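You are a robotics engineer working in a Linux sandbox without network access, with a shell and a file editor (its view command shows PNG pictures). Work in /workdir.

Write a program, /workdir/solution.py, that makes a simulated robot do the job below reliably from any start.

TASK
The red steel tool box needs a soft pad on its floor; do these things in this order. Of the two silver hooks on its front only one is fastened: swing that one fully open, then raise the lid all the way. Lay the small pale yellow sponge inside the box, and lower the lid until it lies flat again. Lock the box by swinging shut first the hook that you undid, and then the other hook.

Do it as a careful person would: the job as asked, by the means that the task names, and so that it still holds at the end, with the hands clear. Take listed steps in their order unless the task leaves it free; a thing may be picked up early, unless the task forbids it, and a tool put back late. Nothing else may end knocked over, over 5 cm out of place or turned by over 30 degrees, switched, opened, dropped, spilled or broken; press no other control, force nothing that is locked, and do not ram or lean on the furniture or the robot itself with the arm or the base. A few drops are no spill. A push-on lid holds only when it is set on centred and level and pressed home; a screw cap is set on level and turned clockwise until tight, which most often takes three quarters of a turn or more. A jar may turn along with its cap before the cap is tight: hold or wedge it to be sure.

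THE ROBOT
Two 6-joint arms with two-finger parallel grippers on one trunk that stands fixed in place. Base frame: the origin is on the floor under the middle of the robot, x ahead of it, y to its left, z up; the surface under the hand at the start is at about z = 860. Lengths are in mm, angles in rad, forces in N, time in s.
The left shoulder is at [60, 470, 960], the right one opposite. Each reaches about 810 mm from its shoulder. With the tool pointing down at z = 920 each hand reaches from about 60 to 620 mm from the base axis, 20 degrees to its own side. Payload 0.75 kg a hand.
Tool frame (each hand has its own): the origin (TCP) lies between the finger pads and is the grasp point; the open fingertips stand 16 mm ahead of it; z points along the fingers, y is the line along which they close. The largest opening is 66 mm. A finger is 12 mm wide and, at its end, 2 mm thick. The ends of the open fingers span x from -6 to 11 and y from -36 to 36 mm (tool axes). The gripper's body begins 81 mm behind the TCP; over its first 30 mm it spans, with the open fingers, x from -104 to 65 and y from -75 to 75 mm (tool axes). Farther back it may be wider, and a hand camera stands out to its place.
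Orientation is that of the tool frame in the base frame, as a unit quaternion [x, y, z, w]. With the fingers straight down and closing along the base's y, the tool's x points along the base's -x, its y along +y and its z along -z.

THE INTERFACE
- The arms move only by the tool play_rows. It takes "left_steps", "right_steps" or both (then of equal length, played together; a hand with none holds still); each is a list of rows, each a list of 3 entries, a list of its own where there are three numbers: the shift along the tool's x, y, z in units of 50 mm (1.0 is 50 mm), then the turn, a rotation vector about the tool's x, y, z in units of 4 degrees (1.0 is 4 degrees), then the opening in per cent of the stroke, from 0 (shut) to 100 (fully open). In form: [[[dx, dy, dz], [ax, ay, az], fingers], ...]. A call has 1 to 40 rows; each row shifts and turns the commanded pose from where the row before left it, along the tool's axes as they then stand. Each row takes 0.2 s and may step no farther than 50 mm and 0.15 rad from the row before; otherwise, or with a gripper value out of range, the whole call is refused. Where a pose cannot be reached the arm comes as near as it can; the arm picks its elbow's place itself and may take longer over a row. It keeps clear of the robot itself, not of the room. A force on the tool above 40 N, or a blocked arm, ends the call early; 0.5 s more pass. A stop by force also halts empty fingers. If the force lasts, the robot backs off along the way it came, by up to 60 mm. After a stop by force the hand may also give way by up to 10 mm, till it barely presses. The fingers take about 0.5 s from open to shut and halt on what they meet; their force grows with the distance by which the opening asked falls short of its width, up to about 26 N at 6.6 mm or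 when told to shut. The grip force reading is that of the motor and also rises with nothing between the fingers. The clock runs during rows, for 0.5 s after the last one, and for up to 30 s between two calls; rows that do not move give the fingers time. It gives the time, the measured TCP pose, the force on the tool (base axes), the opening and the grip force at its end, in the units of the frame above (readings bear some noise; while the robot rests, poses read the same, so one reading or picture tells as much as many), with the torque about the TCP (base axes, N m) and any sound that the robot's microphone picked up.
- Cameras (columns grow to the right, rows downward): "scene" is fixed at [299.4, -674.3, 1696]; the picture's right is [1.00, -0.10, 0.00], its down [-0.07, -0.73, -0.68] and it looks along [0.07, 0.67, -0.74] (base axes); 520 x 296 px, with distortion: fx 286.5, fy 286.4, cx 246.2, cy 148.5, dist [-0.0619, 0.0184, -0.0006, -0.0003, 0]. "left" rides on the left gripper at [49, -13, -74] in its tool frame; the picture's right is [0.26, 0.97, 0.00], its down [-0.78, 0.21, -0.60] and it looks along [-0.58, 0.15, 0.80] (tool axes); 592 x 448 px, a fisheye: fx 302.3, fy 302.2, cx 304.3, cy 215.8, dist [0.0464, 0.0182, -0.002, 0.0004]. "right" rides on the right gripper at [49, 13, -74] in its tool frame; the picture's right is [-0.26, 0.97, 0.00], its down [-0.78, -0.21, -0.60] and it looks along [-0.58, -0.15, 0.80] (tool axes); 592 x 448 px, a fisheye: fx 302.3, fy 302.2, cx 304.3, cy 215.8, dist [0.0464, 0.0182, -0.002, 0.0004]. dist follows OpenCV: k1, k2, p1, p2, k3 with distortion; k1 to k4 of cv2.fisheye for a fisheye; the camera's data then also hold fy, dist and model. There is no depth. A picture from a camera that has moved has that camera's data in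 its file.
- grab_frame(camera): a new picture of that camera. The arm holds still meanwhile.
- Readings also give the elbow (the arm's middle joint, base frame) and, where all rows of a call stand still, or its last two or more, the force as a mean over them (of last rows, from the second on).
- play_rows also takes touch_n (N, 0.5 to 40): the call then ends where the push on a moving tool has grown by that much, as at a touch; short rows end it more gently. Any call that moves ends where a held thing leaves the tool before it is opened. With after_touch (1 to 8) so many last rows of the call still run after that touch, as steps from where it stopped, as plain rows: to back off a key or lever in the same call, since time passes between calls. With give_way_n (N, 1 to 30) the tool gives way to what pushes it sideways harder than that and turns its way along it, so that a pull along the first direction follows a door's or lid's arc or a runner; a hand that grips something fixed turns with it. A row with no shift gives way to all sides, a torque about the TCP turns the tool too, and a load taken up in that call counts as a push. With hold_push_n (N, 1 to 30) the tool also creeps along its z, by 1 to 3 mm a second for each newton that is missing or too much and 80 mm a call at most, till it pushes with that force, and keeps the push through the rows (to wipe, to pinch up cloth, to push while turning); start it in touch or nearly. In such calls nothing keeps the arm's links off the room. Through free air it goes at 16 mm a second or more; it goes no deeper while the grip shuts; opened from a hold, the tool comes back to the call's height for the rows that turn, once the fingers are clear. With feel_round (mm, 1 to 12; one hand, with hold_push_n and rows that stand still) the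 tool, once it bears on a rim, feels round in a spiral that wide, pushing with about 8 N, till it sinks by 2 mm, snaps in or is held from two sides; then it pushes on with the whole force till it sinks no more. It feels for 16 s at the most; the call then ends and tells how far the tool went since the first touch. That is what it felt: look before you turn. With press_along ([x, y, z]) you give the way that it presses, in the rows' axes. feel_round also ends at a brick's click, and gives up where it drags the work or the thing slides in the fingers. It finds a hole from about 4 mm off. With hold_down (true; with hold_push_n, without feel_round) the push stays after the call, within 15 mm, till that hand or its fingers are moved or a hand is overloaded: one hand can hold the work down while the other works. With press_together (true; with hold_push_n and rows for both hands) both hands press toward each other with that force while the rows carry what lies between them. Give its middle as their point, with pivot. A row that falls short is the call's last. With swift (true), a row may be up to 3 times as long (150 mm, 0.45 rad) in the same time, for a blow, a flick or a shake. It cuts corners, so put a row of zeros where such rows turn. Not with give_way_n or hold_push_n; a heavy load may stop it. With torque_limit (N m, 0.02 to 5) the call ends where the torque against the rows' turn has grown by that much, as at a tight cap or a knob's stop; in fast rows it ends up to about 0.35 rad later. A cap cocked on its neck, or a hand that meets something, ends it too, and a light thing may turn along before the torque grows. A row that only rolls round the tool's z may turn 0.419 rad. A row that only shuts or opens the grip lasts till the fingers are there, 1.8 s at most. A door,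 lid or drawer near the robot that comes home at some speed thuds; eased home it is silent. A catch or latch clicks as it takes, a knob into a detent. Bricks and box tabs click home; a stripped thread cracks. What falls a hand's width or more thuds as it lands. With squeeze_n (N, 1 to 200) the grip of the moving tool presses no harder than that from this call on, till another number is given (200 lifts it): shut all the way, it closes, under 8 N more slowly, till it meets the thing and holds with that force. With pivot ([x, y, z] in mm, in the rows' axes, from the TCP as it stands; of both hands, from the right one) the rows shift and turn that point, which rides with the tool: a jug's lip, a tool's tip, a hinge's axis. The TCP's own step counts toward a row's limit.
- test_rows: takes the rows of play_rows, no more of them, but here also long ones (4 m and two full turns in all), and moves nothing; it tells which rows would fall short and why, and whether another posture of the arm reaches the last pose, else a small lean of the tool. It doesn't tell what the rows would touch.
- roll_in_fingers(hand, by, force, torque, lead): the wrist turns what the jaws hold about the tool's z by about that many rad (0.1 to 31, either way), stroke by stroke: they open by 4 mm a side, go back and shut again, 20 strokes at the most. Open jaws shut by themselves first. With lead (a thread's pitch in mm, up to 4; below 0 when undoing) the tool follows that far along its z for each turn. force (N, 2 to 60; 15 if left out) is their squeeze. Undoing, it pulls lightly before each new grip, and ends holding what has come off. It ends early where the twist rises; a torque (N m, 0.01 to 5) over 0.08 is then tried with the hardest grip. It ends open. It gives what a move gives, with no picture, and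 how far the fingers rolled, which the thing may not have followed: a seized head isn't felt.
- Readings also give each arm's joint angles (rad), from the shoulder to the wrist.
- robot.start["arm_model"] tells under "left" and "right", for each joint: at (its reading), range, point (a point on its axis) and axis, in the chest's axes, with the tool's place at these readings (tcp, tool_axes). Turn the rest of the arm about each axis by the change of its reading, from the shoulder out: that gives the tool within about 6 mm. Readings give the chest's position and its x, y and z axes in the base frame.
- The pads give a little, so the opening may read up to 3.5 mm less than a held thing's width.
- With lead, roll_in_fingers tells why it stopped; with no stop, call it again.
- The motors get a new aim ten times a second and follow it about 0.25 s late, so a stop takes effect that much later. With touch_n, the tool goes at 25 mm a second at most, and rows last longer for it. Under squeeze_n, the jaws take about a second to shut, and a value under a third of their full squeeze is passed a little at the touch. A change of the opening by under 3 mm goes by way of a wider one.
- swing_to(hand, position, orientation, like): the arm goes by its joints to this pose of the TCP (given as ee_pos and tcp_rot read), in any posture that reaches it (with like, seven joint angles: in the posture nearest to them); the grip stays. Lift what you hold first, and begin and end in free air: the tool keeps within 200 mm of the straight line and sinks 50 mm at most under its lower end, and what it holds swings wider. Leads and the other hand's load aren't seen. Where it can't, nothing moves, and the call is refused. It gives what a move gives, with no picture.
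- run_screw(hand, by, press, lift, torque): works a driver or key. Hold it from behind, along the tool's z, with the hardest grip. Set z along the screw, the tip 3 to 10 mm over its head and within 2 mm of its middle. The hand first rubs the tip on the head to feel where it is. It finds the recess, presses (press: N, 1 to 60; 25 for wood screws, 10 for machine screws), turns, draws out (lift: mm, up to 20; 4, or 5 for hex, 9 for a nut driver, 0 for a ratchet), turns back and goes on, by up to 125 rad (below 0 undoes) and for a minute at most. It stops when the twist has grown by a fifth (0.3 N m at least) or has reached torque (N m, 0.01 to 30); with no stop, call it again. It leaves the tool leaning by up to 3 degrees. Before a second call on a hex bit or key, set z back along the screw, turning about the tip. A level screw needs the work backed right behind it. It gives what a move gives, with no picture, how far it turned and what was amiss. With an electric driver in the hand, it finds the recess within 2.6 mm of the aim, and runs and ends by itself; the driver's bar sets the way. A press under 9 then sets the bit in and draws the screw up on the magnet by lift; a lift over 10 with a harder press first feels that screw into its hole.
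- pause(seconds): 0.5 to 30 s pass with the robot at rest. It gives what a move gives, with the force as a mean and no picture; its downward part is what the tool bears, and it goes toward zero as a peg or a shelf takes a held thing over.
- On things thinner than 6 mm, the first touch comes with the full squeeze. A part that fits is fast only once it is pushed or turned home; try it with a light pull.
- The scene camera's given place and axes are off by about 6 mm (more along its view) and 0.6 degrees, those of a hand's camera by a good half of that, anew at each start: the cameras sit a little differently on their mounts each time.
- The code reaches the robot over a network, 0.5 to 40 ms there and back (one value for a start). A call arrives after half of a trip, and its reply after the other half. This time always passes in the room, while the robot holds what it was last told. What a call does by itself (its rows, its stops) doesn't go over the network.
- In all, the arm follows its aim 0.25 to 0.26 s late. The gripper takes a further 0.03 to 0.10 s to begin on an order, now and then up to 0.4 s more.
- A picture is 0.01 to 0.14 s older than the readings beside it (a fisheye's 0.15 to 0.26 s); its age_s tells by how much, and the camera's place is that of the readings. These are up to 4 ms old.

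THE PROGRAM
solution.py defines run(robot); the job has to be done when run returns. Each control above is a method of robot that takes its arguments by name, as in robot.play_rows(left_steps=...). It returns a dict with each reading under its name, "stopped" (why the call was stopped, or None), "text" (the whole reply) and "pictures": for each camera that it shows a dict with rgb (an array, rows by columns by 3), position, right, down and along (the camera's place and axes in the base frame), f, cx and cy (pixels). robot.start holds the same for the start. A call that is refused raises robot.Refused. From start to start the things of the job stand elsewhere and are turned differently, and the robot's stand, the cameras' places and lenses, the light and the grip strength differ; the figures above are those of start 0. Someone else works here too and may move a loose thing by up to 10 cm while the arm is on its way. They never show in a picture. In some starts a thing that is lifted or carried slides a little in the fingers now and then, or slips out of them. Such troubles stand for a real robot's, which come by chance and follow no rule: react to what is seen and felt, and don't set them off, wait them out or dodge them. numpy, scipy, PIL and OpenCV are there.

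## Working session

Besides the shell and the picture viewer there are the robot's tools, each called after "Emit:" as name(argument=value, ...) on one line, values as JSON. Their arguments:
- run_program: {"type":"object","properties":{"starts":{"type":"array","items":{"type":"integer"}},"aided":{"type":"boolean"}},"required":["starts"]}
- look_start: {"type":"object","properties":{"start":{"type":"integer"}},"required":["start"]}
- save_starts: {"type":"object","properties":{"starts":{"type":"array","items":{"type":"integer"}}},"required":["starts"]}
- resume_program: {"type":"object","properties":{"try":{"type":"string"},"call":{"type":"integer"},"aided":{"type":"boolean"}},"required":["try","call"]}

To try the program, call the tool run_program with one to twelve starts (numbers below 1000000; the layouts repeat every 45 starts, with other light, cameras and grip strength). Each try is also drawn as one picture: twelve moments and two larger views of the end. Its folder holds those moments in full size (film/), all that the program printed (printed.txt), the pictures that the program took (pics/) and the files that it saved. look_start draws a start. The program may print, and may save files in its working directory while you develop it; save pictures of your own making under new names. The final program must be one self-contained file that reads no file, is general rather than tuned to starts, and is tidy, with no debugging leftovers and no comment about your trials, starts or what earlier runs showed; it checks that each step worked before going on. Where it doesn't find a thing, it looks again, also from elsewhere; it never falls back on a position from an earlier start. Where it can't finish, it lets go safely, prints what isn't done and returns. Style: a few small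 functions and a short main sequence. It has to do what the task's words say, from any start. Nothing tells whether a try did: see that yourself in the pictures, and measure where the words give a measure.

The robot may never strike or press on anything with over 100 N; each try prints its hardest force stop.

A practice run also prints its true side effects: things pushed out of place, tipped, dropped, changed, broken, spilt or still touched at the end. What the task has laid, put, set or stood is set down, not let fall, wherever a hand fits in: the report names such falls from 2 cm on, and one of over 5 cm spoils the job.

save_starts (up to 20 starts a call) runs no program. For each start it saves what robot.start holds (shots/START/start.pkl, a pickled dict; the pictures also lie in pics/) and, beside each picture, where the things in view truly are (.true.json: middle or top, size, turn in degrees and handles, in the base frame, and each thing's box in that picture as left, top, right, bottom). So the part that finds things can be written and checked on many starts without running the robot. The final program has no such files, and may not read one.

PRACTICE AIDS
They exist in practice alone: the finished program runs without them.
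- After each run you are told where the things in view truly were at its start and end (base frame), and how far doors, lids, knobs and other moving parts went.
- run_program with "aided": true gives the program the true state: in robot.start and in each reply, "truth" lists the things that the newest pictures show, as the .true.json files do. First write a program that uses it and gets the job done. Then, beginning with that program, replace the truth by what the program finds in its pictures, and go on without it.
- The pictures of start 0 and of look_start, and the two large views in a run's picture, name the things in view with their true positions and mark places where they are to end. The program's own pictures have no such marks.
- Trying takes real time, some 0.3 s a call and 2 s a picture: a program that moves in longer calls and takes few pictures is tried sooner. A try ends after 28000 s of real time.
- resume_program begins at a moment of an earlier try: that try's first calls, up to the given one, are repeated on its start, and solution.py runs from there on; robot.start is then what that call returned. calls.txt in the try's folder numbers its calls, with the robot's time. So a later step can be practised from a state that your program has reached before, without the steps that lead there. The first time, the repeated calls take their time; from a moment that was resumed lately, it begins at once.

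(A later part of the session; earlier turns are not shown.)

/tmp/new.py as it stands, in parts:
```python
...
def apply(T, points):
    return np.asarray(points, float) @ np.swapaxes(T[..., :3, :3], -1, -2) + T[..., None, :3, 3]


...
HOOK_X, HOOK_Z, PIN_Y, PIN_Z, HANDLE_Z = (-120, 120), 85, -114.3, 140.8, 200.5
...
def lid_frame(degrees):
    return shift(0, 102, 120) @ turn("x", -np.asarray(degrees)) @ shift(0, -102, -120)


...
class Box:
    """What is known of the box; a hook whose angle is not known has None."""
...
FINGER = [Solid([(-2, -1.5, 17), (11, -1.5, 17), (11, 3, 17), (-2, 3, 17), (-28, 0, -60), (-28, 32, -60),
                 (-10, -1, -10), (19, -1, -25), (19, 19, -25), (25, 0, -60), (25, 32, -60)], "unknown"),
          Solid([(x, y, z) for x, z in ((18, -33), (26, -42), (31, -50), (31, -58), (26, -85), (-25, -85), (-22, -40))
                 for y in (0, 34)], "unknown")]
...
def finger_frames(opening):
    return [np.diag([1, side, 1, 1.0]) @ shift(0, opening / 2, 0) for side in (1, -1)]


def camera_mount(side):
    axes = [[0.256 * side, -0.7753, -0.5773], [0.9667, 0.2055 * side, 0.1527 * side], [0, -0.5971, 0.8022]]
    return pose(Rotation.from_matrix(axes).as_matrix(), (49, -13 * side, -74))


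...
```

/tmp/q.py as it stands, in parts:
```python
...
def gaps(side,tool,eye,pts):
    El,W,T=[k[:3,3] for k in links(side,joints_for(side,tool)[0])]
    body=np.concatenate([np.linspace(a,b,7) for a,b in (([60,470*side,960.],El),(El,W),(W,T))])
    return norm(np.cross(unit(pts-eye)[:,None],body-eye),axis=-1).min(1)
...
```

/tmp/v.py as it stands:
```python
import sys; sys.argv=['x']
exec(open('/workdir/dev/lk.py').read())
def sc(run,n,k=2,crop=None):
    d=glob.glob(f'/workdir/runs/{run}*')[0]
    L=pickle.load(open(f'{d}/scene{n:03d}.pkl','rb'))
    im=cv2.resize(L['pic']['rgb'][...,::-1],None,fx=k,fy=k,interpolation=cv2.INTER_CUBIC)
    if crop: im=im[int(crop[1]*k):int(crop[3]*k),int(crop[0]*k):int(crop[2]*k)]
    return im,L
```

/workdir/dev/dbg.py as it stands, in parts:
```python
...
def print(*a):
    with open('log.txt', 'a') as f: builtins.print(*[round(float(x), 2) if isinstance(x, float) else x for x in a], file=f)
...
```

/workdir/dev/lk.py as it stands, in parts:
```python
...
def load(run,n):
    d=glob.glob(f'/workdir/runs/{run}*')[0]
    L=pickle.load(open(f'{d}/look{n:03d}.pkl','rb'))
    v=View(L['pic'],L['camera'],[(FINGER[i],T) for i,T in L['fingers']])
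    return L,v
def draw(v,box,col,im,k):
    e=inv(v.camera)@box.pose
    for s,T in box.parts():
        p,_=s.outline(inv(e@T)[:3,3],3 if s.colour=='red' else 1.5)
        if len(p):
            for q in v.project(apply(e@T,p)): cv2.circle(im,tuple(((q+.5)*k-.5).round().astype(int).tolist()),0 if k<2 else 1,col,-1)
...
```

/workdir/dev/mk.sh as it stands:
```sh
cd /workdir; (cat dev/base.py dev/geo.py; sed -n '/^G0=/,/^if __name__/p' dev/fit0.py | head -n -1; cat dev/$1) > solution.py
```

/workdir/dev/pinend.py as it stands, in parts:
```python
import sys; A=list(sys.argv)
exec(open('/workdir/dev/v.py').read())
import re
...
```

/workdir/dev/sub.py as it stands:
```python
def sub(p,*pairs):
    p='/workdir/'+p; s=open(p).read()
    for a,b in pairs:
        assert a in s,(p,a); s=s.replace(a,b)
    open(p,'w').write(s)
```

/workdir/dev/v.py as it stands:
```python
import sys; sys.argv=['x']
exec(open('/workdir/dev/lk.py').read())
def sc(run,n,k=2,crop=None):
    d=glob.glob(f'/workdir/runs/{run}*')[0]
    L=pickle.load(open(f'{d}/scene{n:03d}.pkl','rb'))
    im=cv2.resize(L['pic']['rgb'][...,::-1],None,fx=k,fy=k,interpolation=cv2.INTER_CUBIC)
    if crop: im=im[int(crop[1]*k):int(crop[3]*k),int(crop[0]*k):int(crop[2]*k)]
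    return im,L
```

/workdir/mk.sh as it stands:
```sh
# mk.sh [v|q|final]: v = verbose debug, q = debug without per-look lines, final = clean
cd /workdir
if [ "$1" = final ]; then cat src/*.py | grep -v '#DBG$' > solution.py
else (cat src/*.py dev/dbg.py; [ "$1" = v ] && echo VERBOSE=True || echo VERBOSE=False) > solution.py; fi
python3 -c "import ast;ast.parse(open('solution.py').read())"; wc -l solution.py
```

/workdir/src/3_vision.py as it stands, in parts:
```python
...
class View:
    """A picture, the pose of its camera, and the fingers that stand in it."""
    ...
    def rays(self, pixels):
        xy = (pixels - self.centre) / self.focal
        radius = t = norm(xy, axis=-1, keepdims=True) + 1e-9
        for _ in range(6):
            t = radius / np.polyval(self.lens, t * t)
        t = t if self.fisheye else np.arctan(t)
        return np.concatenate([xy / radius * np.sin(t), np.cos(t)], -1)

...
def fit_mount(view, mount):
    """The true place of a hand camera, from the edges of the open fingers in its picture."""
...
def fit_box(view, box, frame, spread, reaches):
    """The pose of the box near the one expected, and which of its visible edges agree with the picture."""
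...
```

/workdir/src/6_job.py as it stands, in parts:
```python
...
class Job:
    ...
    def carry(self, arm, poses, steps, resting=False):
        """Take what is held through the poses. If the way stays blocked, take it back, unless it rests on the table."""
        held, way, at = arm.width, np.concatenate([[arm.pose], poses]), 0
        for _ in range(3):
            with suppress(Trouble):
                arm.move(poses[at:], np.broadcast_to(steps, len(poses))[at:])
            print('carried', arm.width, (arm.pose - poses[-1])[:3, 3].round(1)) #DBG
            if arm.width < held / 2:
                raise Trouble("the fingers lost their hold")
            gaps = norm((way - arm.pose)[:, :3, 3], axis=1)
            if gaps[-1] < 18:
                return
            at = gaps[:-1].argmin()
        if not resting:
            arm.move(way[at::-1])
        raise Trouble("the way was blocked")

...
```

View /tmp/a.png

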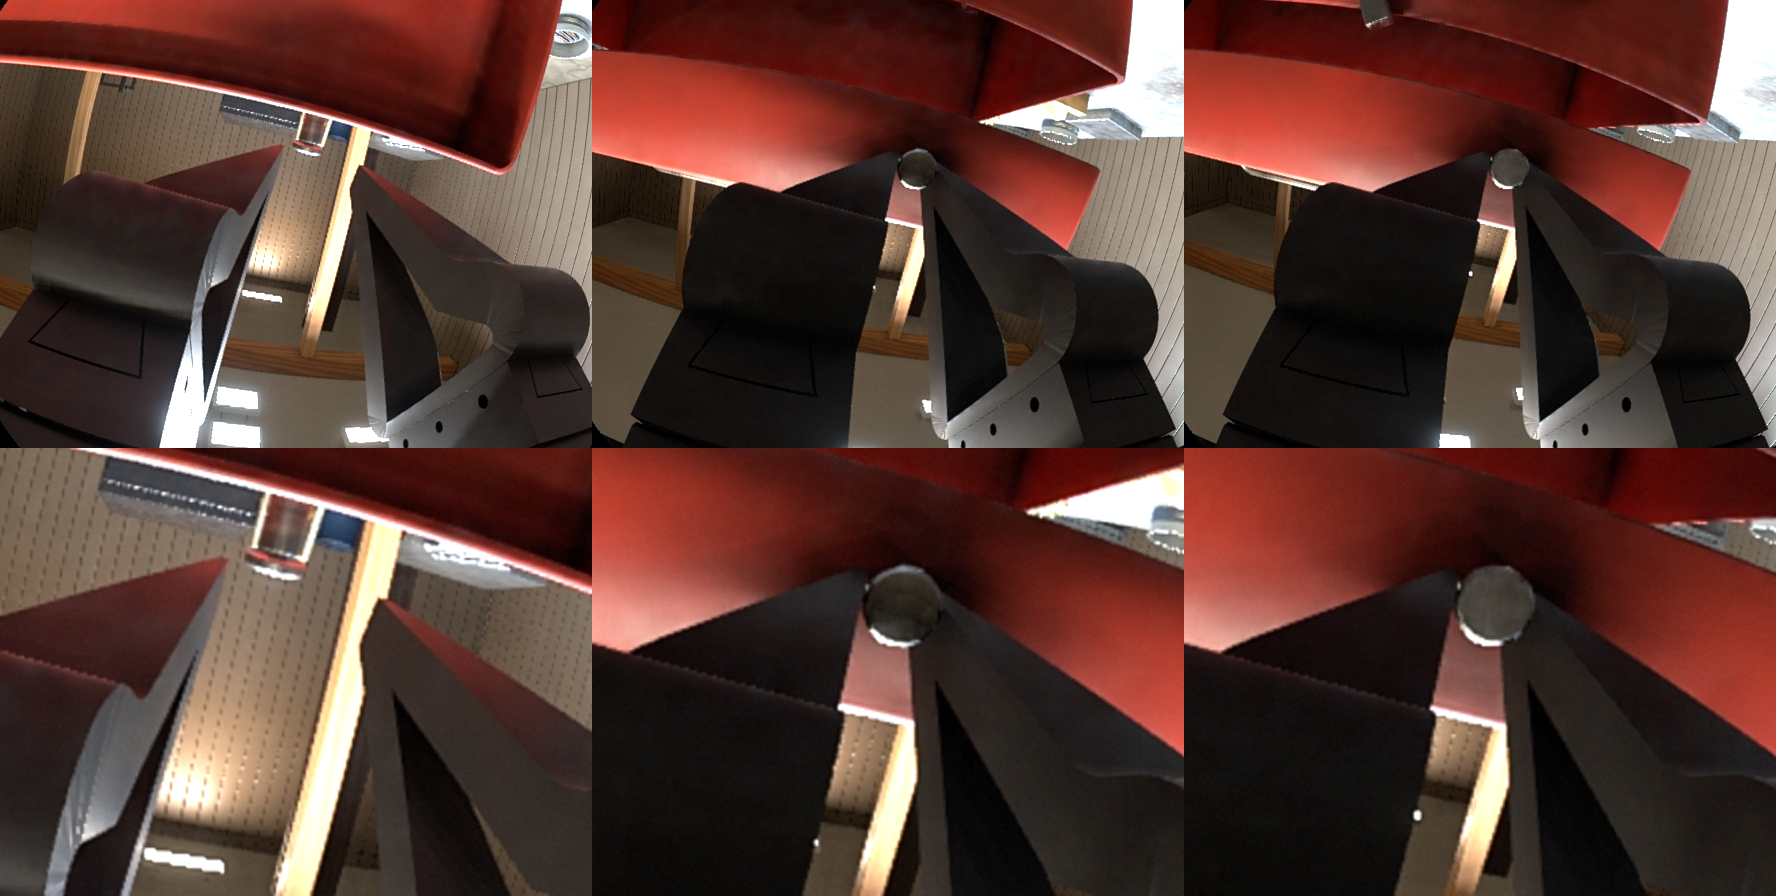

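```bash
cd /workdir && cat > /tmp/p7.py <<'E'
exec(open('/workdir/dev/v.py').read())
def pic(f):
    p=json.load(open(f[:-4]+'.json')); p['rgb']=cv2.imread(f)[...,::-1].copy(); return p
p0=pic('/workdir/runs/034_start125/pics/000_left.png')
mount=fit_mount(View(p0),camera_mount(1)); print('mount',mount[:3,3])
L,v=load('035_start125',15)
refread=View(L['pic']).camera
ims=[]
for f,lid,w in [('/workdir/runs/034_start125/pics/113_left.png',105,26),(glob.glob('/workdir/runs/041*/pics/*left.png')[0],10.9,10),(glob.glob('/workdir/runs/040*/pics/*left.png')[0],5.7,10)]:
    p=pic(f)
    if lid==105: L0,_=load('035_start125',14)
    else: L0=L
    cam=L0['pose']@mount@inv(View(L0['pic']).camera)@View(p).camera
    v=View(p,cam,[(s,inv(mount)@T) for T in finger_frames(w) for s in FINGER])
    box=Box(L0['seen'],lid,[60,60])
    seen,agree=max((fit_box(v,box,cam@inv(mount),np.repeat([9,1.5],3),r) for r in ((40,20,10,5,3,3),(20,10,5,3,3),(70,40,20,10,5,3,3))),key=lambda f:f[1].sum())
    hand=cam@inv(mount)
    print(agree.sum(),len(agree),'pin in tool',apply(inv(hand)@seen@lid_frame(lid),[(-120,PIN_Y,PIN_Z),(-120,-100,PIN_Z)]).round(1).tolist(),'tool z in box',(inv(seen)@hand)[:3,2])
    im=cv2.resize(np.clip(p['rgb'][...,::-1]*1.7,0,255).astype(np.uint8),None,fx=1,fy=1)
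    draw(v,Box(seen,lid,[60,60]),(0,255,0),im,1); ims.append(im)
# direct: head circle
for c,r in (((170+(902-592)/2,90+(606-448)/2),41/2),((170+(1496-1184)/2,90+(605-448)/2),40.5/2)):
    ray=v.rays(np.array([c]))[0]; a=np.arccos(ray@v.rays(np.array([[c[0]+r,c[1]]]))[0]); print(apply(mount,[ray*5.9/np.tan(a)]))
cv2.imwrite('/tmp/a.png',np.hstack(ims))
E
python3 /tmp/p7.py; python3 dev/pinend.py 031 032 033 035 030 025
```

```text
mount [ 48.16 -16.1  -74.62]
43 47 pin in tool [[1.2, -2.0, 35.2], [15.0, -1.9, 38.8]] tool z in box [-0.02  0.87 -0.5 ]
44 54 pin in tool [[7.1, -5.8, 2.3], [3.5, -5.4, 16.1]] tool z in box [ 0.03  0.9  -0.43]
36 44 pin in tool [[10.4, 1.0, 3.6], [6.0, 0.8, 17.2]] tool z in box [-0.01  0.91 -0.4 ]
[[10.4  -0.09  2.62]]
[[10.14  0.35  3.64]]
025_start20   s-1 up   2.3 12.3 >  6.3  9.7 | down   0.6 10.2 >  2.5 12.3
025_start37   s 1 up   3.4 10.3 >  0.2 15.2
025_start39   s 1 up   1.5 11.3 >  2.6 10.6 | down   0.4 11.7 >  1.4 11.9
025_start5    s 1 up   1.1  9.4 >  1.1  9.1
030_start20   s-1 up   0.2 10.0 >  3.4  8.5 | down   3.0  9.1 >  3.9 12.3
030_start29   s 1 up   4.5 11.1 >  4.8  7.4 | down   1.7  6.3 >  4.1  9.3 | up   5.4 12.1 >  5.6 12.3 | down   1.7  6.4 >  4.9  8.7
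030_start37   s 1 up   2.6  9.3 > -0.6 15.6 | down  -2.2  4.2 >  0.6  6.7
030_start5    s 1 up   2.8 12.2 >  2.9 10.6 | down  -0.3  9.0 >  1.1 10.7
031_start74   s 1 up   2.4 12.9 >  1.2 12.4 | down  -0.6  8.2 >  1.4  9.5
031_start80   s 1 up   1.9  8.5 >  2.1  7.5 | down   0.0  6.6 >  1.0 10.9
031_start82   s 1 up   1.7  9.6 >  1.5  7.1 | down  -1.3  7.0 > -1.0 10.9
031_start83   s 1 up   3.7 10.5 >  2.5  9.7 | down   1.4  8.4 >  3.2  9.3
031_start84   s 1 up   2.0  8.2 >  3.8  8.5 | down  -0.2  6.4 >  0.5  6.5
031_start87   s 1 up   3.8 10.1 >  5.1  7.8 | down   1.2  7.2 >  2.9 10.3
031_start89   s 1 up   2.0  9.8 >  2.8  7.6 | down  -0.3  5.5 > -1.5  7.4
032_start80   s 1 up   3.1 10.7 >  2.4 11.3 | down   1.5  8.2 >  3.5  8.6
032_start96   s 1 up   2.3 11.4 >  3.8 11.7 | down   0.8  8.0 >  1.7 11.0
033_start118  s 1 up   1.8 11.2 >  0.9 10.9 | down  -2.3  7.0 > -1.3  9.4
033_start39   s 1 up   2.8 11.3 >  4.3  9.6 | down   0.5  8.9 >  0.8 10.4
033_start90   s-1 up   2.5 10.5 >  2.5 10.2 | down  -1.7  5.9 > -0.5  9.7
035_start125  s 1 up   2.2 10.0 >  1.3 11.4 | down   0.6  7.6 >  2.2  7.5
035_start129  s 1 up   2.6 10.1 >  3.5  9.7 | down   0.3  9.1 > -1.1 15.8
```

```bash
cd /workdir && python3 - <<'E'
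exec(open('dev/sub.py').read())
sub('src/6_job.py',('''            at = gaps[:-1].argmin()
''','''            at = gaps[:-1].argmin()
            if abs(arm.width - held) > 1:  # it has shifted in the fingers and may be wedged
                break
'''))
E
bash mk.sh final && diff bak/final_034.py solution.py; awk 'length>120' solution.py; python3 -m pyflakes solution.py 2>/dev/null; cp solution.py bak/final_042.py; rm -rf bak/src_042; cp -r src bak/src_042
```

```text
1175 solution.py
673c673,676
<     """The shut fingertips push the hook's tab round its arc; on opening they first pass in front of the pin."""
---
>     """The shut fingertips push the hook's tab round its arc.
> 
>     On opening they first pass in front of the pin; on shutting they dip toward the pivot to get behind the tab.
>     """
676c679
<         depth = np.interp(angles, (24, 36), (-120.3 + attempt, -114))
---
>         depth, lift = np.interp(angles, (24, 36), (-120.3 + attempt, -114)), 5
678c681,682
<         sense, angles, depth = -1, np.linspace(HOOK_OPEN + 14, goal - 7 - 3 * attempt, 10), -112
---
>         sense, angles = -1, np.linspace(HOOK_OPEN + 14, goal - 7 - 3 * attempt, 10)
>         depth, lift = -112, np.interp(angles, (56, 74), (-5, 5))
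680c684
<         (-20, 0, 15, 30, 45), (-20, 0, 15, 25, 35), (6, 10, 15, 22, 35, 50, 65), range(-45, 46, 15))
---
>         (-20, 0, 15, 30, 45), (15, 25, 35), (6, 10, 15, 22, 35, 50, 65), range(-45, 46, 15))
684c688
<     z = 50 + 5 * np.maximum(sense * np.sin(np.radians(along - angles)), 0)
---
>     z = 50 + lift * np.maximum(sense * np.sin(np.radians(along - angles)), 0)
966a971,972
>             if abs(arm.width - held) > 1:  # it has shifted in the fingers and may be wedged
>                 break
```

Emit:
run_program(starts=[136,137,138,139,140,141,142,143,144,145,146,147])

```text
start 136: the program ran to its end; ended at 501 s after 209 calls; force stops 0; side effects: none; picture: runs/042_start136/film.png
truly, at the start (base frame, mm): left tool box latch middle [579.0, -197.0, 974.0], turned to 0.0 degrees (shut 0.0, open 60.0); tool box lid middle [458.0, -96.0, 1017.0], turned to -0.0 degrees (shut 0.0, open 105.0); waxing sponge middle [350.0, -370.0, 874.0]; tool box middle [456.0, -96.0, 922.0], turned 97.0 degrees; right tool box latch middle [546.0, 64.0, 955.0], turned to 60.0 degrees (shut 0.0, open 60.0); drill chuck middle [528.0, -531.0, 1058.0], turned to 0.0 degrees (shut 0.0, open 360.0); drill trigger middle [517.0, -607.0, 1015.0], slid to -0.0 (shut 0.0, open 8.0); cordless drill middle [514.0, -629.0, 998.0], turned 82.0 degrees; drill battery release latch middle [522.0, -568.0, 886.0], turned to -0.0 degrees (shut 0.0, open 14.0); steel bench block middle [530.0, 470.0, 870.0], turned -97.0 degrees; drill battery middle [514.0, -624.0, 884.0], turned 82.0 degrees; wooden vee block middle [515.0, 330.0, 876.0], turned -86.0 degrees; centre punch middle [595.0, -485.0, 865.0], turned -102.0 degrees
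truly, at the end (base frame, mm): left tool box latch middle [574.0, -193.0, 974.0], turned to 0.1 degrees (shut 0.0, open 60.0); tool box lid middle [455.0, -90.0, 1017.0], turned to -0.0 degrees (shut 0.0, open 105.0); tool box middle [453.0, -90.0, 922.0], turned 96.0 degrees; right tool box latch middle [549.0, 46.0, 974.0], turned to 0.0 degrees (shut 0.0, open 60.0); drill chuck middle [528.0, -531.0, 1058.0], turned to 0.0 degrees (shut 0.0, open 360.0)
truly, parts that move: left tool box latch turns from 0 (shut) to 60 (open) degrees: 0 at the start, 0 to 60 on the way, 0.1 at the end; tool box lid turns from 0 (shut) to 105 (open) degrees: -0 at the start, -0 to 105 on the way, -0 at the end; right tool box latch turns from 0 (shut) to 60 (open) degrees: 60 at the start, -0 to 60 on the way, 0 at the end; drill chuck turns from 0 (shut) to 360 (open) degrees: 0 at the start, 0 to 0 on the way, 0 at the end; drill trigger slides from 0 (shut) to 8 (open) mm: -0 at the start, -0 to -0 on the way, -0 at the end; drill battery release latch turns from 0 (shut) to 14 (open) degrees: -0 at the start, -0 to -0 on the way, -0 at the end; broom head bristles turns from 0 (shut) to 28 (open) degrees: 0.1 at the start, 0.1 to 0.1 on the way, 0.1 at the end
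Done.

start 137: the program ran to its end; ended at 807 s after 254 calls; force stops 1, the hardest at 40 N; side effects: none; picture: runs/042_start137/film.png
truly, at the start (base frame, mm): left tool box latch middle [352.0, 220.0, 974.0], turned to 0.0 degrees (shut 0.0, open 60.0); tool box lid middle [466.0, 111.0, 1017.0], turned to -0.0 degrees (shut 0.0, open 105.0); waxing sponge middle [350.0, -170.0, 874.0]; tool box middle [468.0, 111.0, 922.0], turned -87.0 degrees; right tool box latch middle [367.0, -42.0, 955.0], turned to 60.0 degrees (shut 0.0, open 60.0); drill direction switch middle [509.0, -429.0, 1024.0], slid to 5.0 (shut -5.0, open 5.0); cordless drill middle [514.0, -429.0, 998.0], turned 82.0 degrees; drill trigger middle [517.0, -407.0, 1015.0], slid to -0.0 (shut 0.0, open 8.0); drill chuck middle [528.0, -331.0, 1058.0], turned to 0.0 degrees (shut 0.0, open 360.0); drill battery middle [514.0, -424.0, 884.0], turned 82.0 degrees; wooden vee block middle [515.0, 530.0, 876.0], turned -86.0 degrees; ball-peen hammer middle [532.0, -698.0, 873.0], turned 86.0 degrees; steel bench block middle [530.0, 670.0, 870.0], turned -97.0 degrees
truly, at the end (base frame, mm): left tool box latch middle [346.0, 213.0, 974.0], turned to 0.1 degrees (shut 0.0, open 60.0); tool box lid middle [459.0, 104.0, 1017.0], turned to -0.0 degrees (shut 0.0, open 105.0); tool box middle [461.0, 104.0, 922.0], turned -87.0 degrees; right tool box latch middle [359.0, -27.0, 974.0], turned to 0.0 degrees (shut 0.0, open 60.0)
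truly, parts that move: left tool box latch turns from 0 (shut) to 60 (open) degrees: 0 at the start, 0 to 60 on the way, 0.1 at the end; tool box lid turns from 0 (shut) to 105 (open) degrees: -0 at the start, -0 to 105 on the way, -0 at the end; right tool box latch turns from 0 (shut) to 60 (open) degrees: 60 at the start, -0 to 60 on the way, 0 at the end; drill direction switch slides from -5 (shut) to 5 (open) mm: 5 at the start, 5 to 5 on the way, 5 at the end; drill trigger slides from 0 (shut) to 8 (open) mm: -0 at the start, -0 to -0 on the way, -0 at the end; drill chuck turns from 0 (shut) to 360 (open) degrees: 0 at the start, 0 to 0 on the way, 0 at the end; drill battery release latch turns from 0 (shut) to 14 (open) degrees: -0 at the start, -0 to -0 on the way, -0 at the end; drill press switch turns from -12 (shut) to 12 (open) degrees: -12 at the start, -12 to -12 on the way, -12 at the end
Setback, trying to lay the sponge in the box: the way was blocked
Setback, trying to lay the sponge in the box: the way was blocked
Setback, trying to lay the sponge in the box: the way was blocked
Done.

start 138: the program ran to its end; ended at 422 s after 158 calls; force stops 0; side effects: none; picture: runs/042_start138/film.png
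truly, at the start (base frame, mm): left tool box latch middle [366.0, 172.0, 974.0], turned to 0.0 degrees (shut 0.0, open 60.0); tool box lid middle [502.0, 93.0, 1017.0], turned to -0.0 degrees (shut 0.0, open 105.0); waxing sponge middle [400.0, -220.0, 874.0]; tool box middle [504.0, 94.0, 922.0], turned -73.0 degrees; right tool box latch middle [441.0, -80.0, 955.0], turned to 60.0 degrees (shut 0.0, open 60.0); drill direction switch middle [559.0, -479.0, 1024.0], slid to 5.0 (shut -5.0, open 5.0); cordless drill middle [564.0, -479.0, 998.0], turned 82.0 degrees; drill trigger middle [567.0, -457.0, 1015.0], slid to -0.0 (shut 0.0, open 8.0); drill chuck middle [578.0, -381.0, 1058.0], turned to 0.0 degrees (shut 0.0, open 360.0); drill battery middle [564.0, -474.0, 884.0], turned 82.0 degrees; drill battery release latch middle [572.0, -418.0, 886.0], turned to -0.0 degrees (shut 0.0, open 14.0); wooden vee block middle [565.0, 480.0, 876.0], turned -86.0 degrees; steel bench block middle [580.0, 620.0, 870.0], turned -97.0 degrees; ball-peen hammer middle [582.0, -748.0, 873.0], turned 86.0 degrees
truly, at the end (base frame, mm): left tool box latch middle [358.0, 160.0, 974.0], turned to 0.1 degrees (shut 0.0, open 60.0); tool box lid middle [498.0, 87.0, 1017.0], turned to -0.0 degrees (shut 0.0, open 105.0); tool box middle [500.0, 88.0, 922.0], turned -71.0 degrees; right tool box latch middle [438.0, -67.0, 974.0], turned to 0.0 degrees (shut 0.0, open 60.0)
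truly, parts that move: left tool box latch turns from 0 (shut) to 60 (open) degrees: 0 at the start, 0 to 60 on the way, 0.1 at the end; tool box lid turns from 0 (shut) to 105 (open) degrees: -0 at the start, -0 to 105 on the way, -0 at the end; right tool box latch turns from 0 (shut) to 60 (open) degrees: 60 at the start, -0 to 60 on the way, 0 at the end; drill direction switch slides from -5 (shut) to 5 (open) mm: 5 at the start, 5 to 5 on the way, 5 at the end; drill trigger slides from 0 (shut) to 8 (open) mm: -0 at the start, -0 to -0 on the way, -0 at the end; drill chuck turns from 0 (shut) to 360 (open) degrees: 0 at the start, 0 to 0 on the way, 0 at the end; drill battery release latch turns from 0 (shut) to 14 (open) degrees: -0 at the start, -0 to -0 on the way, -0 at the end
Done.

start 139: the program ran to its end; ended at 402 s after 159 calls; force stops 0; side effects: none; picture: runs/042_start139/film.png
truly, at the start (base frame, mm): left tool box latch middle [366.0, 249.0, 974.0], turned to 0.0 degrees (shut 0.0, open 60.0); tool box lid middle [473.0, 133.0, 1017.0], turned to -0.0 degrees (shut 0.0, open 105.0); waxing sponge middle [350.0, -170.0, 874.0]; tool box middle [475.0, 133.0, 922.0], turned -90.0 degrees; right tool box latch middle [365.0, -14.0, 955.0], turned to 60.0 degrees (shut 0.0, open 60.0); drill direction switch middle [509.0, -429.0, 1024.0], slid to 5.0 (shut -5.0, open 5.0); cordless drill middle [514.0, -429.0, 998.0], turned 82.0 degrees; drill trigger middle [517.0, -407.0, 1015.0], slid to -0.0 (shut 0.0, open 8.0); drill chuck middle [528.0, -331.0, 1058.0], turned to 0.0 degrees (shut 0.0, open 360.0); drill battery middle [514.0, -424.0, 884.0], turned 82.0 degrees; drill battery release latch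 middle [522.0, -368.0, 886.0], turned to -0.0 degrees (shut 0.0, open 14.0); ball-peen hammer middle [532.0, -698.0, 873.0], turned 86.0 degrees
truly, at the end (base frame, mm): left tool box latch middle [364.0, 241.0, 974.0], turned to 0.1 degrees (shut 0.0, open 60.0); tool box lid middle [470.0, 125.0, 1017.0], turned to -0.0 degrees (shut 0.0, open 105.0); tool box middle [472.0, 125.0, 922.0], turned -91.0 degrees; right tool box latch middle [361.0, 1.0, 974.0], turned to 0.0 degrees (shut 0.0, open 60.0); drill chuck middle [528.0, -331.0, 1058.0], turned to 0.0 degrees (shut 0.0, open 360.0); drill direction switch middle [509.0, -429.0, 1024.0], slid to 5.0 (shut -5.0, open 5.0); drill trigger middle [517.0, -407.0, 1015.0], slid to -0.0 (shut 0.0, open 8.0); cordless drill middle [514.0, -429.0, 998.0], turned 82.0 degrees
truly, parts that move: left tool box latch turns from 0 (shut) to 60 (open) degrees: 0 at the start, 0 to 60 on the way, 0.1 at the end; tool box lid turns from 0 (shut) to 105 (open) degrees: -0 at the start, -0 to 105 on the way, -0 at the end; right tool box latch turns from 0 (shut) to 60 (open) degrees: 60 at the start, -0 to 60 on the way, 0 at the end; drill direction switch slides from -5 (shut) to 5 (open) mm: 5 at the start, 5 to 5 on the way, 5 at the end; drill trigger slides from 0 (shut) to 8 (open) mm: -0 at the start, -0 to -0 on the way, -0 at the end; drill chuck turns from 0 (shut) to 360 (open) degrees: 0 at the start, 0 to 0 on the way, 0 at the end; drill battery release latch turns from 0 (shut) to 14 (open) degrees: -0 at the start, -0 to -0 on the way, -0 at the end
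Done.

start 140: the program ran to its end; ended at 492 s after 170 calls; force stops 0; side effects: none; picture: runs/042_start140/film.png
truly, at the start (base frame, mm): left tool box latch middle [373.0, 222.0, 974.0], turned to 0.0 degrees (shut 0.0, open 60.0); tool box lid middle [477.0, 104.0, 1017.0], turned to -0.0 degrees (shut 0.0, open 105.0); waxing sponge middle [350.0, -170.0, 874.0]; tool box middle [479.0, 104.0, 922.0], turned -92.0 degrees; right tool box latch middle [365.0, -40.0, 955.0], turned to 60.0 degrees (shut 0.0, open 60.0); drill direction switch middle [509.0, -429.0, 1024.0], slid to 5.0 (shut -5.0, open 5.0); cordless drill middle [514.0, -429.0, 998.0], turned 82.0 degrees; drill trigger middle [517.0, -407.0, 1015.0], slid to -0.0 (shut 0.0, open 8.0); drill chuck middle [528.0, -331.0, 1058.0], turned to 0.0 degrees (shut 0.0, open 360.0); drill battery middle [514.0, -424.0, 884.0], turned 82.0 degrees; drill battery release latch middle [522.0, -368.0, 886.0], turned to -0.0 degrees (shut 0.0, open 14.0); ball-peen hammer middle [532.0, -698.0, 873.0], turned 86.0 degrees
truly, at the end (base frame, mm): left tool box latch middle [368.0, 214.0, 974.0], turned to 0.1 degrees (shut 0.0, open 60.0); tool box lid middle [473.0, 97.0, 1017.0], turned to -0.0 degrees (shut 0.0, open 105.0); tool box middle [475.0, 97.0, 922.0], turned -91.0 degrees; right tool box latch middle [363.0, -25.0, 974.0], turned to 0.0 degrees (shut 0.0, open 60.0)
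truly, parts that move: left tool box latch turns from 0 (shut) to 60 (open) degrees: 0 at the start, 0 to 60 on the way, 0.1 at the end; tool box lid turns from 0 (shut) to 105 (open) degrees: -0 at the start, -0 to 105 on the way, -0 at the end; right tool box latch turns from 0 (shut) to 60 (open) degrees: 60 at the start, -0 to 60 on the way, 0 at the end; drill direction switch slides from -5 (shut) to 5 (open) mm: 5 at the start, 5 to 5 on the way, 5 at the end; drill trigger slides from 0 (shut) to 8 (open) mm: -0 at the start, -0 to -0 on the way, -0 at the end; drill chuck turns from 0 (shut) to 360 (open) degrees: 0 at the start, 0 to 0 on the way, 0 at the end; drill battery release latch turns from 0 (shut) to 14 (open) degrees: -0 at the start, -0 to -0 on the way, -0 at the end
Done.

start 141: the program ran to its end; ended at 468 s after 198 calls; force stops 0; side effects: none; picture: runs/042_start141/film.png
truly, at the start (base frame, mm): left tool box latch middle [370.0, 239.0, 974.0], turned to 0.0 degrees (shut 0.0, open 60.0); tool box lid middle [484.0, 130.0, 1017.0], turned to -0.0 degrees (shut 0.0, open 105.0); waxing sponge middle [350.0, -120.0, 874.0]; tool box middle [486.0, 130.0, 922.0], turned -87.0 degrees; right tool box latch middle [385.0, -24.0, 955.0], turned to 60.0 degrees (shut 0.0, open 60.0); drill direction switch middle [509.0, -379.0, 1024.0], slid to 5.0 (shut -5.0, open 5.0); cordless drill middle [514.0, -379.0, 998.0], turned 82.0 degrees; drill chuck middle [528.0, -281.0, 1058.0], turned to 0.0 degrees (shut 0.0, open 360.0); drill battery middle [514.0, -374.0, 884.0], turned 82.0 degrees; ball-peen hammer middle [532.0, -648.0, 873.0], turned 86.0 degrees; drill battery release latch middle [522.0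, -318.0, 886.0], turned to -0.0 degrees (shut 0.0, open 14.0)
truly, at the end (base frame, mm): left tool box latch middle [372.0, 257.0, 974.0], turned to 0.1 degrees (shut 0.0, open 60.0); tool box lid middle [484.0, 146.0, 1017.0], turned to -0.0 degrees (shut 0.0, open 105.0); tool box middle [486.0, 147.0, 922.0], turned -88.0 degrees; right tool box latch middle [381.0, 18.0, 974.0], turned to 0.0 degrees (shut 0.0, open 60.0); drill direction switch middle [509.0, -379.0, 1024.0], slid to 5.0 (shut -5.0, open 5.0); drill chuck middle [528.0, -281.0, 1058.0], turned to 0.0 degrees (shut 0.0, open 360.0); cordless drill middle [514.0, -379.0, 998.0], turned 82.0 degrees; drill trigger middle [517.0, -357.0, 1015.0], slid to -0.0 (shut 0.0, open 8.0)
truly, parts that move: left tool box latch turns from 0 (shut) to 60 (open) degrees: 0 at the start, 0 to 60 on the way, 0.1 at the end; tool box lid turns from 0 (shut) to 105 (open) degrees: -0 at the start, -0 to 105 on the way, -0 at the end; right tool box latch turns from 0 (shut) to 60 (open) degrees: 60 at the start, -0 to 60 on the way, 0 at the end; drill direction switch slides from -5 (shut) to 5 (open) mm: 5 at the start, 5 to 5 on the way, 5 at the end; drill chuck turns from 0 (shut) to 360 (open) degrees: 0 at the start, 0 to 0 on the way, 0 at the end; drill battery release latch turns from 0 (shut) to 14 (open) degrees: -0 at the start, -0 to -0 on the way, -0 at the end; drill trigger slides from 0 (shut) to 8 (open) mm: -0 at the start, -0 to -0 on the way, -0 at the end
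Done.

start 142: the program ran to its end; ended at 515 s after 208 calls; force stops 0; side effects: none; picture: runs/042_start142/film.png
truly, at the start (base frame, mm): left tool box latch middle [596.0, -152.0, 974.0], turned to 0.0 degrees (shut 0.0, open 60.0); tool box lid middle [473.0, -53.0, 1017.0], turned to -0.0 degrees (shut 0.0, open 105.0); waxing sponge middle [350.0, -370.0, 874.0]; tool box middle [471.0, -53.0, 922.0], turned 98.0 degrees; right tool box latch middle [559.0, 108.0, 955.0], turned to 60.0 degrees (shut 0.0, open 60.0); drill chuck middle [528.0, -531.0, 1058.0], turned to 0.0 degrees (shut 0.0, open 360.0); drill trigger middle [517.0, -607.0, 1015.0], slid to -0.0 (shut 0.0, open 8.0); drill direction switch middle [509.0, -629.0, 1024.0], slid to 5.0 (shut -5.0, open 5.0); cordless drill middle [514.0, -629.0, 998.0], turned 82.0 degrees; drill battery release latch middle [522.0, -568.0, 886.0], turned to -0.0 degrees (shut 0.0, open 14.0); steel bench block middle [530.0, 470.0, 870.0], turned -97.0 degrees; drill battery middle [514.0, -624.0, 884.0], turned 82.0 degrees; wooden vee block middle [515.0, 330.0, 876.0], turned -86.0 degrees; centre punch middle [595.0, -485.0, 865.0], turned -102.0 degrees
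truly, at the end (base frame, mm): left tool box latch middle [587.0, -152.0, 974.0], turned to 0.1 degrees (shut 0.0, open 60.0); tool box lid middle [470.0, -47.0, 1017.0], turned to -0.0 degrees (shut 0.0, open 105.0); tool box middle [468.0, -47.0, 922.0], turned 95.0 degrees; right tool box latch middle [566.0, 87.0, 974.0], turned to 0.0 degrees (shut 0.0, open 60.0); drill chuck middle [528.0, -531.0, 1058.0], turned to 0.0 degrees (shut 0.0, open 360.0)
truly, parts that move: left tool box latch turns from 0 (shut) to 60 (open) degrees: 0 at the start, 0 to 60 on the way, 0.1 at the end; tool box lid turns from 0 (shut) to 105 (open) degrees: -0 at the start, -0 to 105 on the way, -0 at the end; right tool box latch turns from 0 (shut) to 60 (open) degrees: 60 at the start, -0 to 60 on the way, 0 at the end; drill chuck turns from 0 (shut) to 360 (open) degrees: 0 at the start, 0 to 0 on the way, 0 at the end; drill trigger slides from 0 (shut) to 8 (open) mm: -0 at the start, -0 to -0 on the way, -0 at the end; drill direction switch slides from -5 (shut) to 5 (open) mm: 5 at the start, 5 to 5 on the way, 5 at the end; drill battery release latch turns from 0 (shut) to 14 (open) degrees: -0 at the start, -0 to -0 on the way, -0 at the end; broom head bristles turns from 0 (shut) to 28 (open) degrees: 0.1 at the start, 0.1 to 0.1 on the way, 0.1 at the end
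Done.

start 143: the program ran to its end; ended at 488 s after 168 calls; force stops 0; side effects: none; picture: runs/042_start143/film.png
truly, at the start (base frame, mm): left tool box latch middle [362.0, 242.0, 974.0], turned to 0.0 degrees (shut 0.0, open 60.0); tool box lid middle [466.0, 124.0, 1017.0], turned to -0.0 degrees (shut 0.0, open 105.0); waxing sponge middle [350.0, -170.0, 874.0]; tool box middle [468.0, 124.0, 922.0], turned -92.0 degrees; right tool box latch middle [354.0, -20.0, 955.0], turned to 60.0 degrees (shut 0.0, open 60.0); drill direction switch middle [509.0, -429.0, 1024.0], slid to 5.0 (shut -5.0, open 5.0); cordless drill middle [514.0, -429.0, 998.0], turned 82.0 degrees; drill trigger middle [517.0, -407.0, 1015.0], slid to -0.0 (shut 0.0, open 8.0); drill chuck middle [528.0, -331.0, 1058.0], turned to 0.0 degrees (shut 0.0, open 360.0); drill battery middle [514.0, -424.0, 884.0], turned 82.0 degrees; drill battery release latch middle [522.0, -368.0, 886.0], turned to -0.0 degrees (shut 0.0, open 14.0); ball-peen hammer middle [532.0, -698.0, 873.0], turned 86.0 degrees
truly, at the end (base frame, mm): left tool box latch middle [356.0, 236.0, 974.0], turned to 0.1 degrees (shut 0.0, open 60.0); tool box lid middle [462.0, 119.0, 1017.0], turned to -0.0 degrees (shut 0.0, open 105.0); tool box middle [464.0, 119.0, 922.0], turned -91.0 degrees; right tool box latch middle [353.0, -4.0, 974.0], turned to 0.0 degrees (shut 0.0, open 60.0)
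truly, parts that move: left tool box latch turns from 0 (shut) to 60 (open) degrees: 0 at the start, 0 to 60 on the way, 0.1 at the end; tool box lid turns from 0 (shut) to 105 (open) degrees: -0 at the start, -0 to 105 on the way, -0 at the end; right tool box latch turns from 0 (shut) to 60 (open) degrees: 60 at the start, -0 to 60 on the way, 0 at the end; drill direction switch slides from -5 (shut) to 5 (open) mm: 5 at the start, 5 to 5 on the way, 5 at the end; drill trigger slides from 0 (shut) to 8 (open) mm: -0 at the start, -0 to -0 on the way, -0 at the end; drill chuck turns from 0 (shut) to 360 (open) degrees: 0 at the start, 0 to 0 on the way, 0 at the end; drill battery release latch turns from 0 (shut) to 14 (open) degrees: -0 at the start, -0 to -0 on the way, -0 at the end; drill press switch turns from -12 (shut) to 12 (open) degrees: -12 at the start, -12 to -12 on the way, -12 at the end
Done.

start 144: the program ran to its end; ended at 543 s after 213 calls; force stops 0; side effects: none; picture: runs/042_start144/film.png
truly, at the start (base frame, mm): left tool box latch middle [699.0, -147.0, 974.0], turned to 0.0 degrees (shut 0.0, open 60.0); tool box lid middle [583.0, -40.0, 1017.0], turned to -0.0 degrees (shut 0.0, open 105.0); waxing sponge middle [450.0, -370.0, 874.0]; tool box middle [581.0, -40.0, 922.0], turned 94.0 degrees; right tool box latch middle [679.0, 116.0, 955.0], turned to 60.0 degrees (shut 0.0, open 60.0); drill chuck middle [628.0, -531.0, 1058.0], turned to 0.0 degrees (shut 0.0, open 360.0); drill direction switch middle [609.0, -629.0, 1024.0], slid to 5.0 (shut -5.0, open 5.0); drill trigger middle [617.0, -607.0, 1015.0], slid to -0.0 (shut 0.0, open 8.0); cordless drill middle [614.0, -629.0, 998.0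], turned 82.0 degrees; drill battery release latch middle [622.0, -568.0, 886.0], turned to -0.0 degrees (shut 0.0, open 14.0); steel bench block middle [630.0, 470.0, 870.0], turned -97.0 degrees; drill battery middle [614.0, -624.0, 884.0], turned 82.0 degrees; wooden vee block middle [615.0, 330.0, 876.0], turned -86.0 degrees
truly, at the end (base frame, mm): left tool box latch middle [691.0, -140.0, 974.0], turned to 0.1 degrees (shut 0.0, open 60.0); tool box lid middle [577.0, -32.0, 1017.0], turned to -0.0 degrees (shut 0.0, open 105.0); tool box middle [575.0, -32.0, 922.0], turned 93.0 degrees; right tool box latch middle [676.0, 100.0, 974.0], turned to 0.0 degrees (shut 0.0, open 60.0)
truly, parts that move: left tool box latch turns from 0 (shut) to 60 (open) degrees: 0 at the start, 0 to 60 on the way, 0.1 at the end; tool box lid turns from 0 (shut) to 105 (open) degrees: -0 at the start, -0 to 105 on the way, -0 at the end; right tool box latch turns from 0 (shut) to 60 (open) degrees: 60 at the start, -0 to 60 on the way, 0 at the end; drill chuck turns from 0 (shut) to 360 (open) degrees: 0 at the start, 0 to 0 on the way, 0 at the end; drill direction switch slides from -5 (shut) to 5 (open) mm: 5 at the start, 5 to 5 on the way, 5 at the end; drill trigger slides from 0 (shut) to 8 (open) mm: -0 at the start, -0 to -0 on the way, -0 at the end; drill battery release latch turns from 0 (shut) to 14 (open) degrees: -0 at the start, -0 to -0 on the way, -0 at the end; broom head bristles turns from 0 (shut) to 28 (open) degrees: 0.1 at the start, 0.1 to 0.1 on the way, 0.1 at the end
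Done.

start 145: the program ran to its end; ended at 522 s after 216 calls; force stops 0; side effects: none; picture: runs/042_start145/film.png
truly, at the start (base frame, mm): left tool box latch middle [612.0, -71.0, 974.0], turned to 0.0 degrees (shut 0.0, open 60.0); tool box lid middle [522.0, 58.0, 1017.0], turned to -0.0 degrees (shut 0.0, open 105.0); waxing sponge middle [400.0, -220.0, 874.0]; tool box middle [520.0, 58.0, 922.0], turned 82.0 degrees; right tool box latch middle [649.0, 189.0, 955.0], turned to 60.0 degrees (shut 0.0, open 60.0); drill direction switch middle [559.0, -479.0, 1024.0], slid to 5.0 (shut -5.0, open 5.0); cordless drill middle [564.0, -479.0, 998.0], turned 82.0 degrees; drill trigger middle [567.0, -457.0, 1015.0], slid to -0.0 (shut 0.0, open 8.0); drill chuck middle [578.0, -381.0, 1058.0], turned to 0.0 degrees (shut 0.0, open 360.0); drill battery middle [564.0, -474.0, 884.0], turned 82.0 degrees; drill battery release latch middle [572.0, -418.0, 886.0], turned to -0.0 degrees (shut 0.0, open 14.0); wooden vee block middle [565.0, 480.0, 876.0], turned -86.0 degrees; steel bench block middle [580.0, 620.0, 870.0], turned -97.0 degrees; ball-peen hammer middle [582.0, -748.0, 873.0], turned 86.0 degrees
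truly, at the end (base frame, mm): left tool box latch middle [610.0, -75.0, 974.0], turned to 0.1 degrees (shut 0.0, open 60.0); tool box lid middle [517.0, 53.0, 1017.0], turned to -0.0 degrees (shut 0.0, open 105.0); tool box middle [515.0, 53.0, 922.0], turned 83.0 degrees; right tool box latch middle [639.0, 164.0, 974.0], turned to 0.0 degrees (shut 0.0, open 60.0); drill chuck middle [578.0, -381.0, 1058.0], turned to 0.0 degrees (shut 0.0, open 360.0)
truly, parts that move: left tool box latch turns from 0 (shut) to 60 (open) degrees: 0 at the start, 0 to 60 on the way, 0.1 at the end; tool box lid turns from 0 (shut) to 105 (open) degrees: -0 at the start, -0 to 105 on the way, -0 at the end; right tool box latch turns from 0 (shut) to 60 (open) degrees: 60 at the start, -0 to 60 on the way, 0 at the end; drill direction switch slides from -5 (shut) to 5 (open) mm: 5 at the start, 5 to 5 on the way, 5 at the end; drill trigger slides from 0 (shut) to 8 (open) mm: -0 at the start, -0 to -0 on the way, -0 at the end; drill chuck turns from 0 (shut) to 360 (open) degrees: 0 at the start, 0 to 0 on the way, 0 at the end; drill battery release latch turns from 0 (shut) to 14 (open) degrees: -0 at the start, -0 to -0 on the way, -0 at the end; broom head bristles turns from 0 (shut) to 28 (open) degrees: 0.1 at the start, 0.1 to 0.1 on the way, 0.1 at the end
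Done.

start 146: the program ran to its end; ended at 550 s after 221 calls; force stops 0; side effects: none; picture: runs/042_start146/film.png
truly, at the start (base frame, mm): left tool box latch middle [612.0, -144.0, 974.0], turned to 0.0 degrees (shut 0.0, open 60.0); tool box lid middle [523.0, -14.0, 1017.0], turned to -0.0 degrees (shut 0.0, open 105.0); waxing sponge middle [400.0, -320.0, 874.0]; tool box middle [521.0, -14.0, 922.0], turned 81.0 degrees; right tool box latch middle [652.0, 116.0, 955.0], turned to 60.0 degrees (shut 0.0, open 60.0); drill chuck middle [578.0, -481.0, 1058.0], turned to 0.0 degrees (shut 0.0, open 360.0); drill direction switch middle [559.0, -579.0, 1024.0], slid to 5.0 (shut -5.0, open 5.0); drill trigger middle [567.0, -557.0, 1015.0], slid to -0.0 (shut 0.0, open 8.0); cordless drill middle [564.0, -579.0, 998.0], turned 82.0 degrees; drill battery release latch middle [572.0, -518.0, 886.0], turned to -0.0 degrees (shut 0.0, open 14.0); drill battery middle [564.0, -574.0, 884.0], turned 82.0 degrees; wooden vee block middle [565.0, 380.0, 876.0], turned -86.0 degrees; steel bench block middle [580.0, 520.0, 870.0], turned -97.0 degrees
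truly, at the end (base frame, mm): left tool box latch middle [600.0, -136.0, 974.0], turned to 0.1 degrees (shut 0.0, open 60.0); tool box lid middle [515.0, -5.0, 1017.0], turned to -0.0 degrees (shut 0.0, open 105.0); tool box middle [513.0, -4.0, 922.0], turned 80.0 degrees; right tool box latch middle [642.0, 100.0, 974.0], turned to 0.1 degrees (shut 0.0, open 60.0)
truly, parts that move: left tool box latch turns from 0 (shut) to 60 (open) degrees: 0 at the start, 0 to 60 on the way, 0.1 at the end; tool box lid turns from 0 (shut) to 105 (open) degrees: -0 at the start, -0 to 105 on the way, -0 at the end; right tool box latch turns from 0 (shut) to 60 (open) degrees: 60 at the start, -0 to 60 on the way, 0.1 at the end; drill chuck turns from 0 (shut) to 360 (open) degrees: 0 at the start, 0 to 0 on the way, 0 at the end; drill direction switch slides from -5 (shut) to 5 (open) mm: 5 at the start, 5 to 5 on the way, 5 at the end; drill trigger slides from 0 (shut) to 8 (open) mm: -0 at the start, -0 to -0 on the way, -0 at the end; drill battery release latch turns from 0 (shut) to 14 (open) degrees: -0 at the start, -0 to -0 on the way, -0 at the end; broom head bristles turns from 0 (shut) to 28 (open) degrees: 0.1 at the start, 0.1 to 0.1 on the way, 0.1 at the end
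Done.

start 147: the program ran to its end; ended at 368 s after 148 calls; force stops 0; side effects: none; picture: runs/042_start147/film.png
truly, at the start (base frame, mm): left tool box latch middle [346.0, 12.0, 974.0], turned to 0.0 degrees (shut 0.0, open 60.0); tool box lid middle [470.0, -86.0, 1017.0], turned to -0.0 degrees (shut 0.0, open 105.0); waxing sponge middle [350.0, -370.0, 874.0]; tool box middle [472.0, -86.0, 922.0], turned -81.0 degrees; right tool box latch middle [386.0, -248.0, 955.0], turned to 60.0 degrees (shut 0.0, open 60.0); steel bench block middle [530.0, 470.0, 870.0], turned -97.0 degrees; wooden vee block middle [515.0, 330.0, 876.0], turned -86.0 degrees; drill chuck middle [527.0, -531.0, 1058.0], turned to 0.0 degrees (shut 0.0, open 360.0)
truly, at the end (base frame, mm): left tool box latch middle [343.0, 18.0, 974.0], turned to 0.1 degrees (shut 0.0, open 60.0); tool box lid middle [466.0, -80.0, 1017.0], turned to -0.0 degrees (shut 0.0, open 105.0); tool box middle [468.0, -80.0, 922.0], turned -82.0 degrees; right tool box latch middle [378.0, -219.0, 974.0], turned to 0.0 degrees (shut 0.0, open 60.0); drill chuck middle [527.0, -531.0, 1058.0], turned to 0.0 degrees (shut 0.0, open 360.0)
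truly, parts that move: left tool box latch turns from 0 (shut) to 60 (open) degrees: 0 at the start, 0 to 60 on the way, 0.1 at the end; tool box lid turns from 0 (shut) to 105 (open) degrees: -0 at the start, -0 to 105 on the way, -0 at the end; right tool box latch turns from 0 (shut) to 60 (open) degrees: 60 at the start, -0 to 60 on the way, 0 at the end; drill chuck turns from 0 (shut) to 360 (open) degrees: 0 at the start, 0 to 0 on the way, 0 at the end; drill battery release latch turns from 0 (shut) to 14 (open) degrees: -0 at the start, -0 to -0 on the way, -0 at the end
Done.
```

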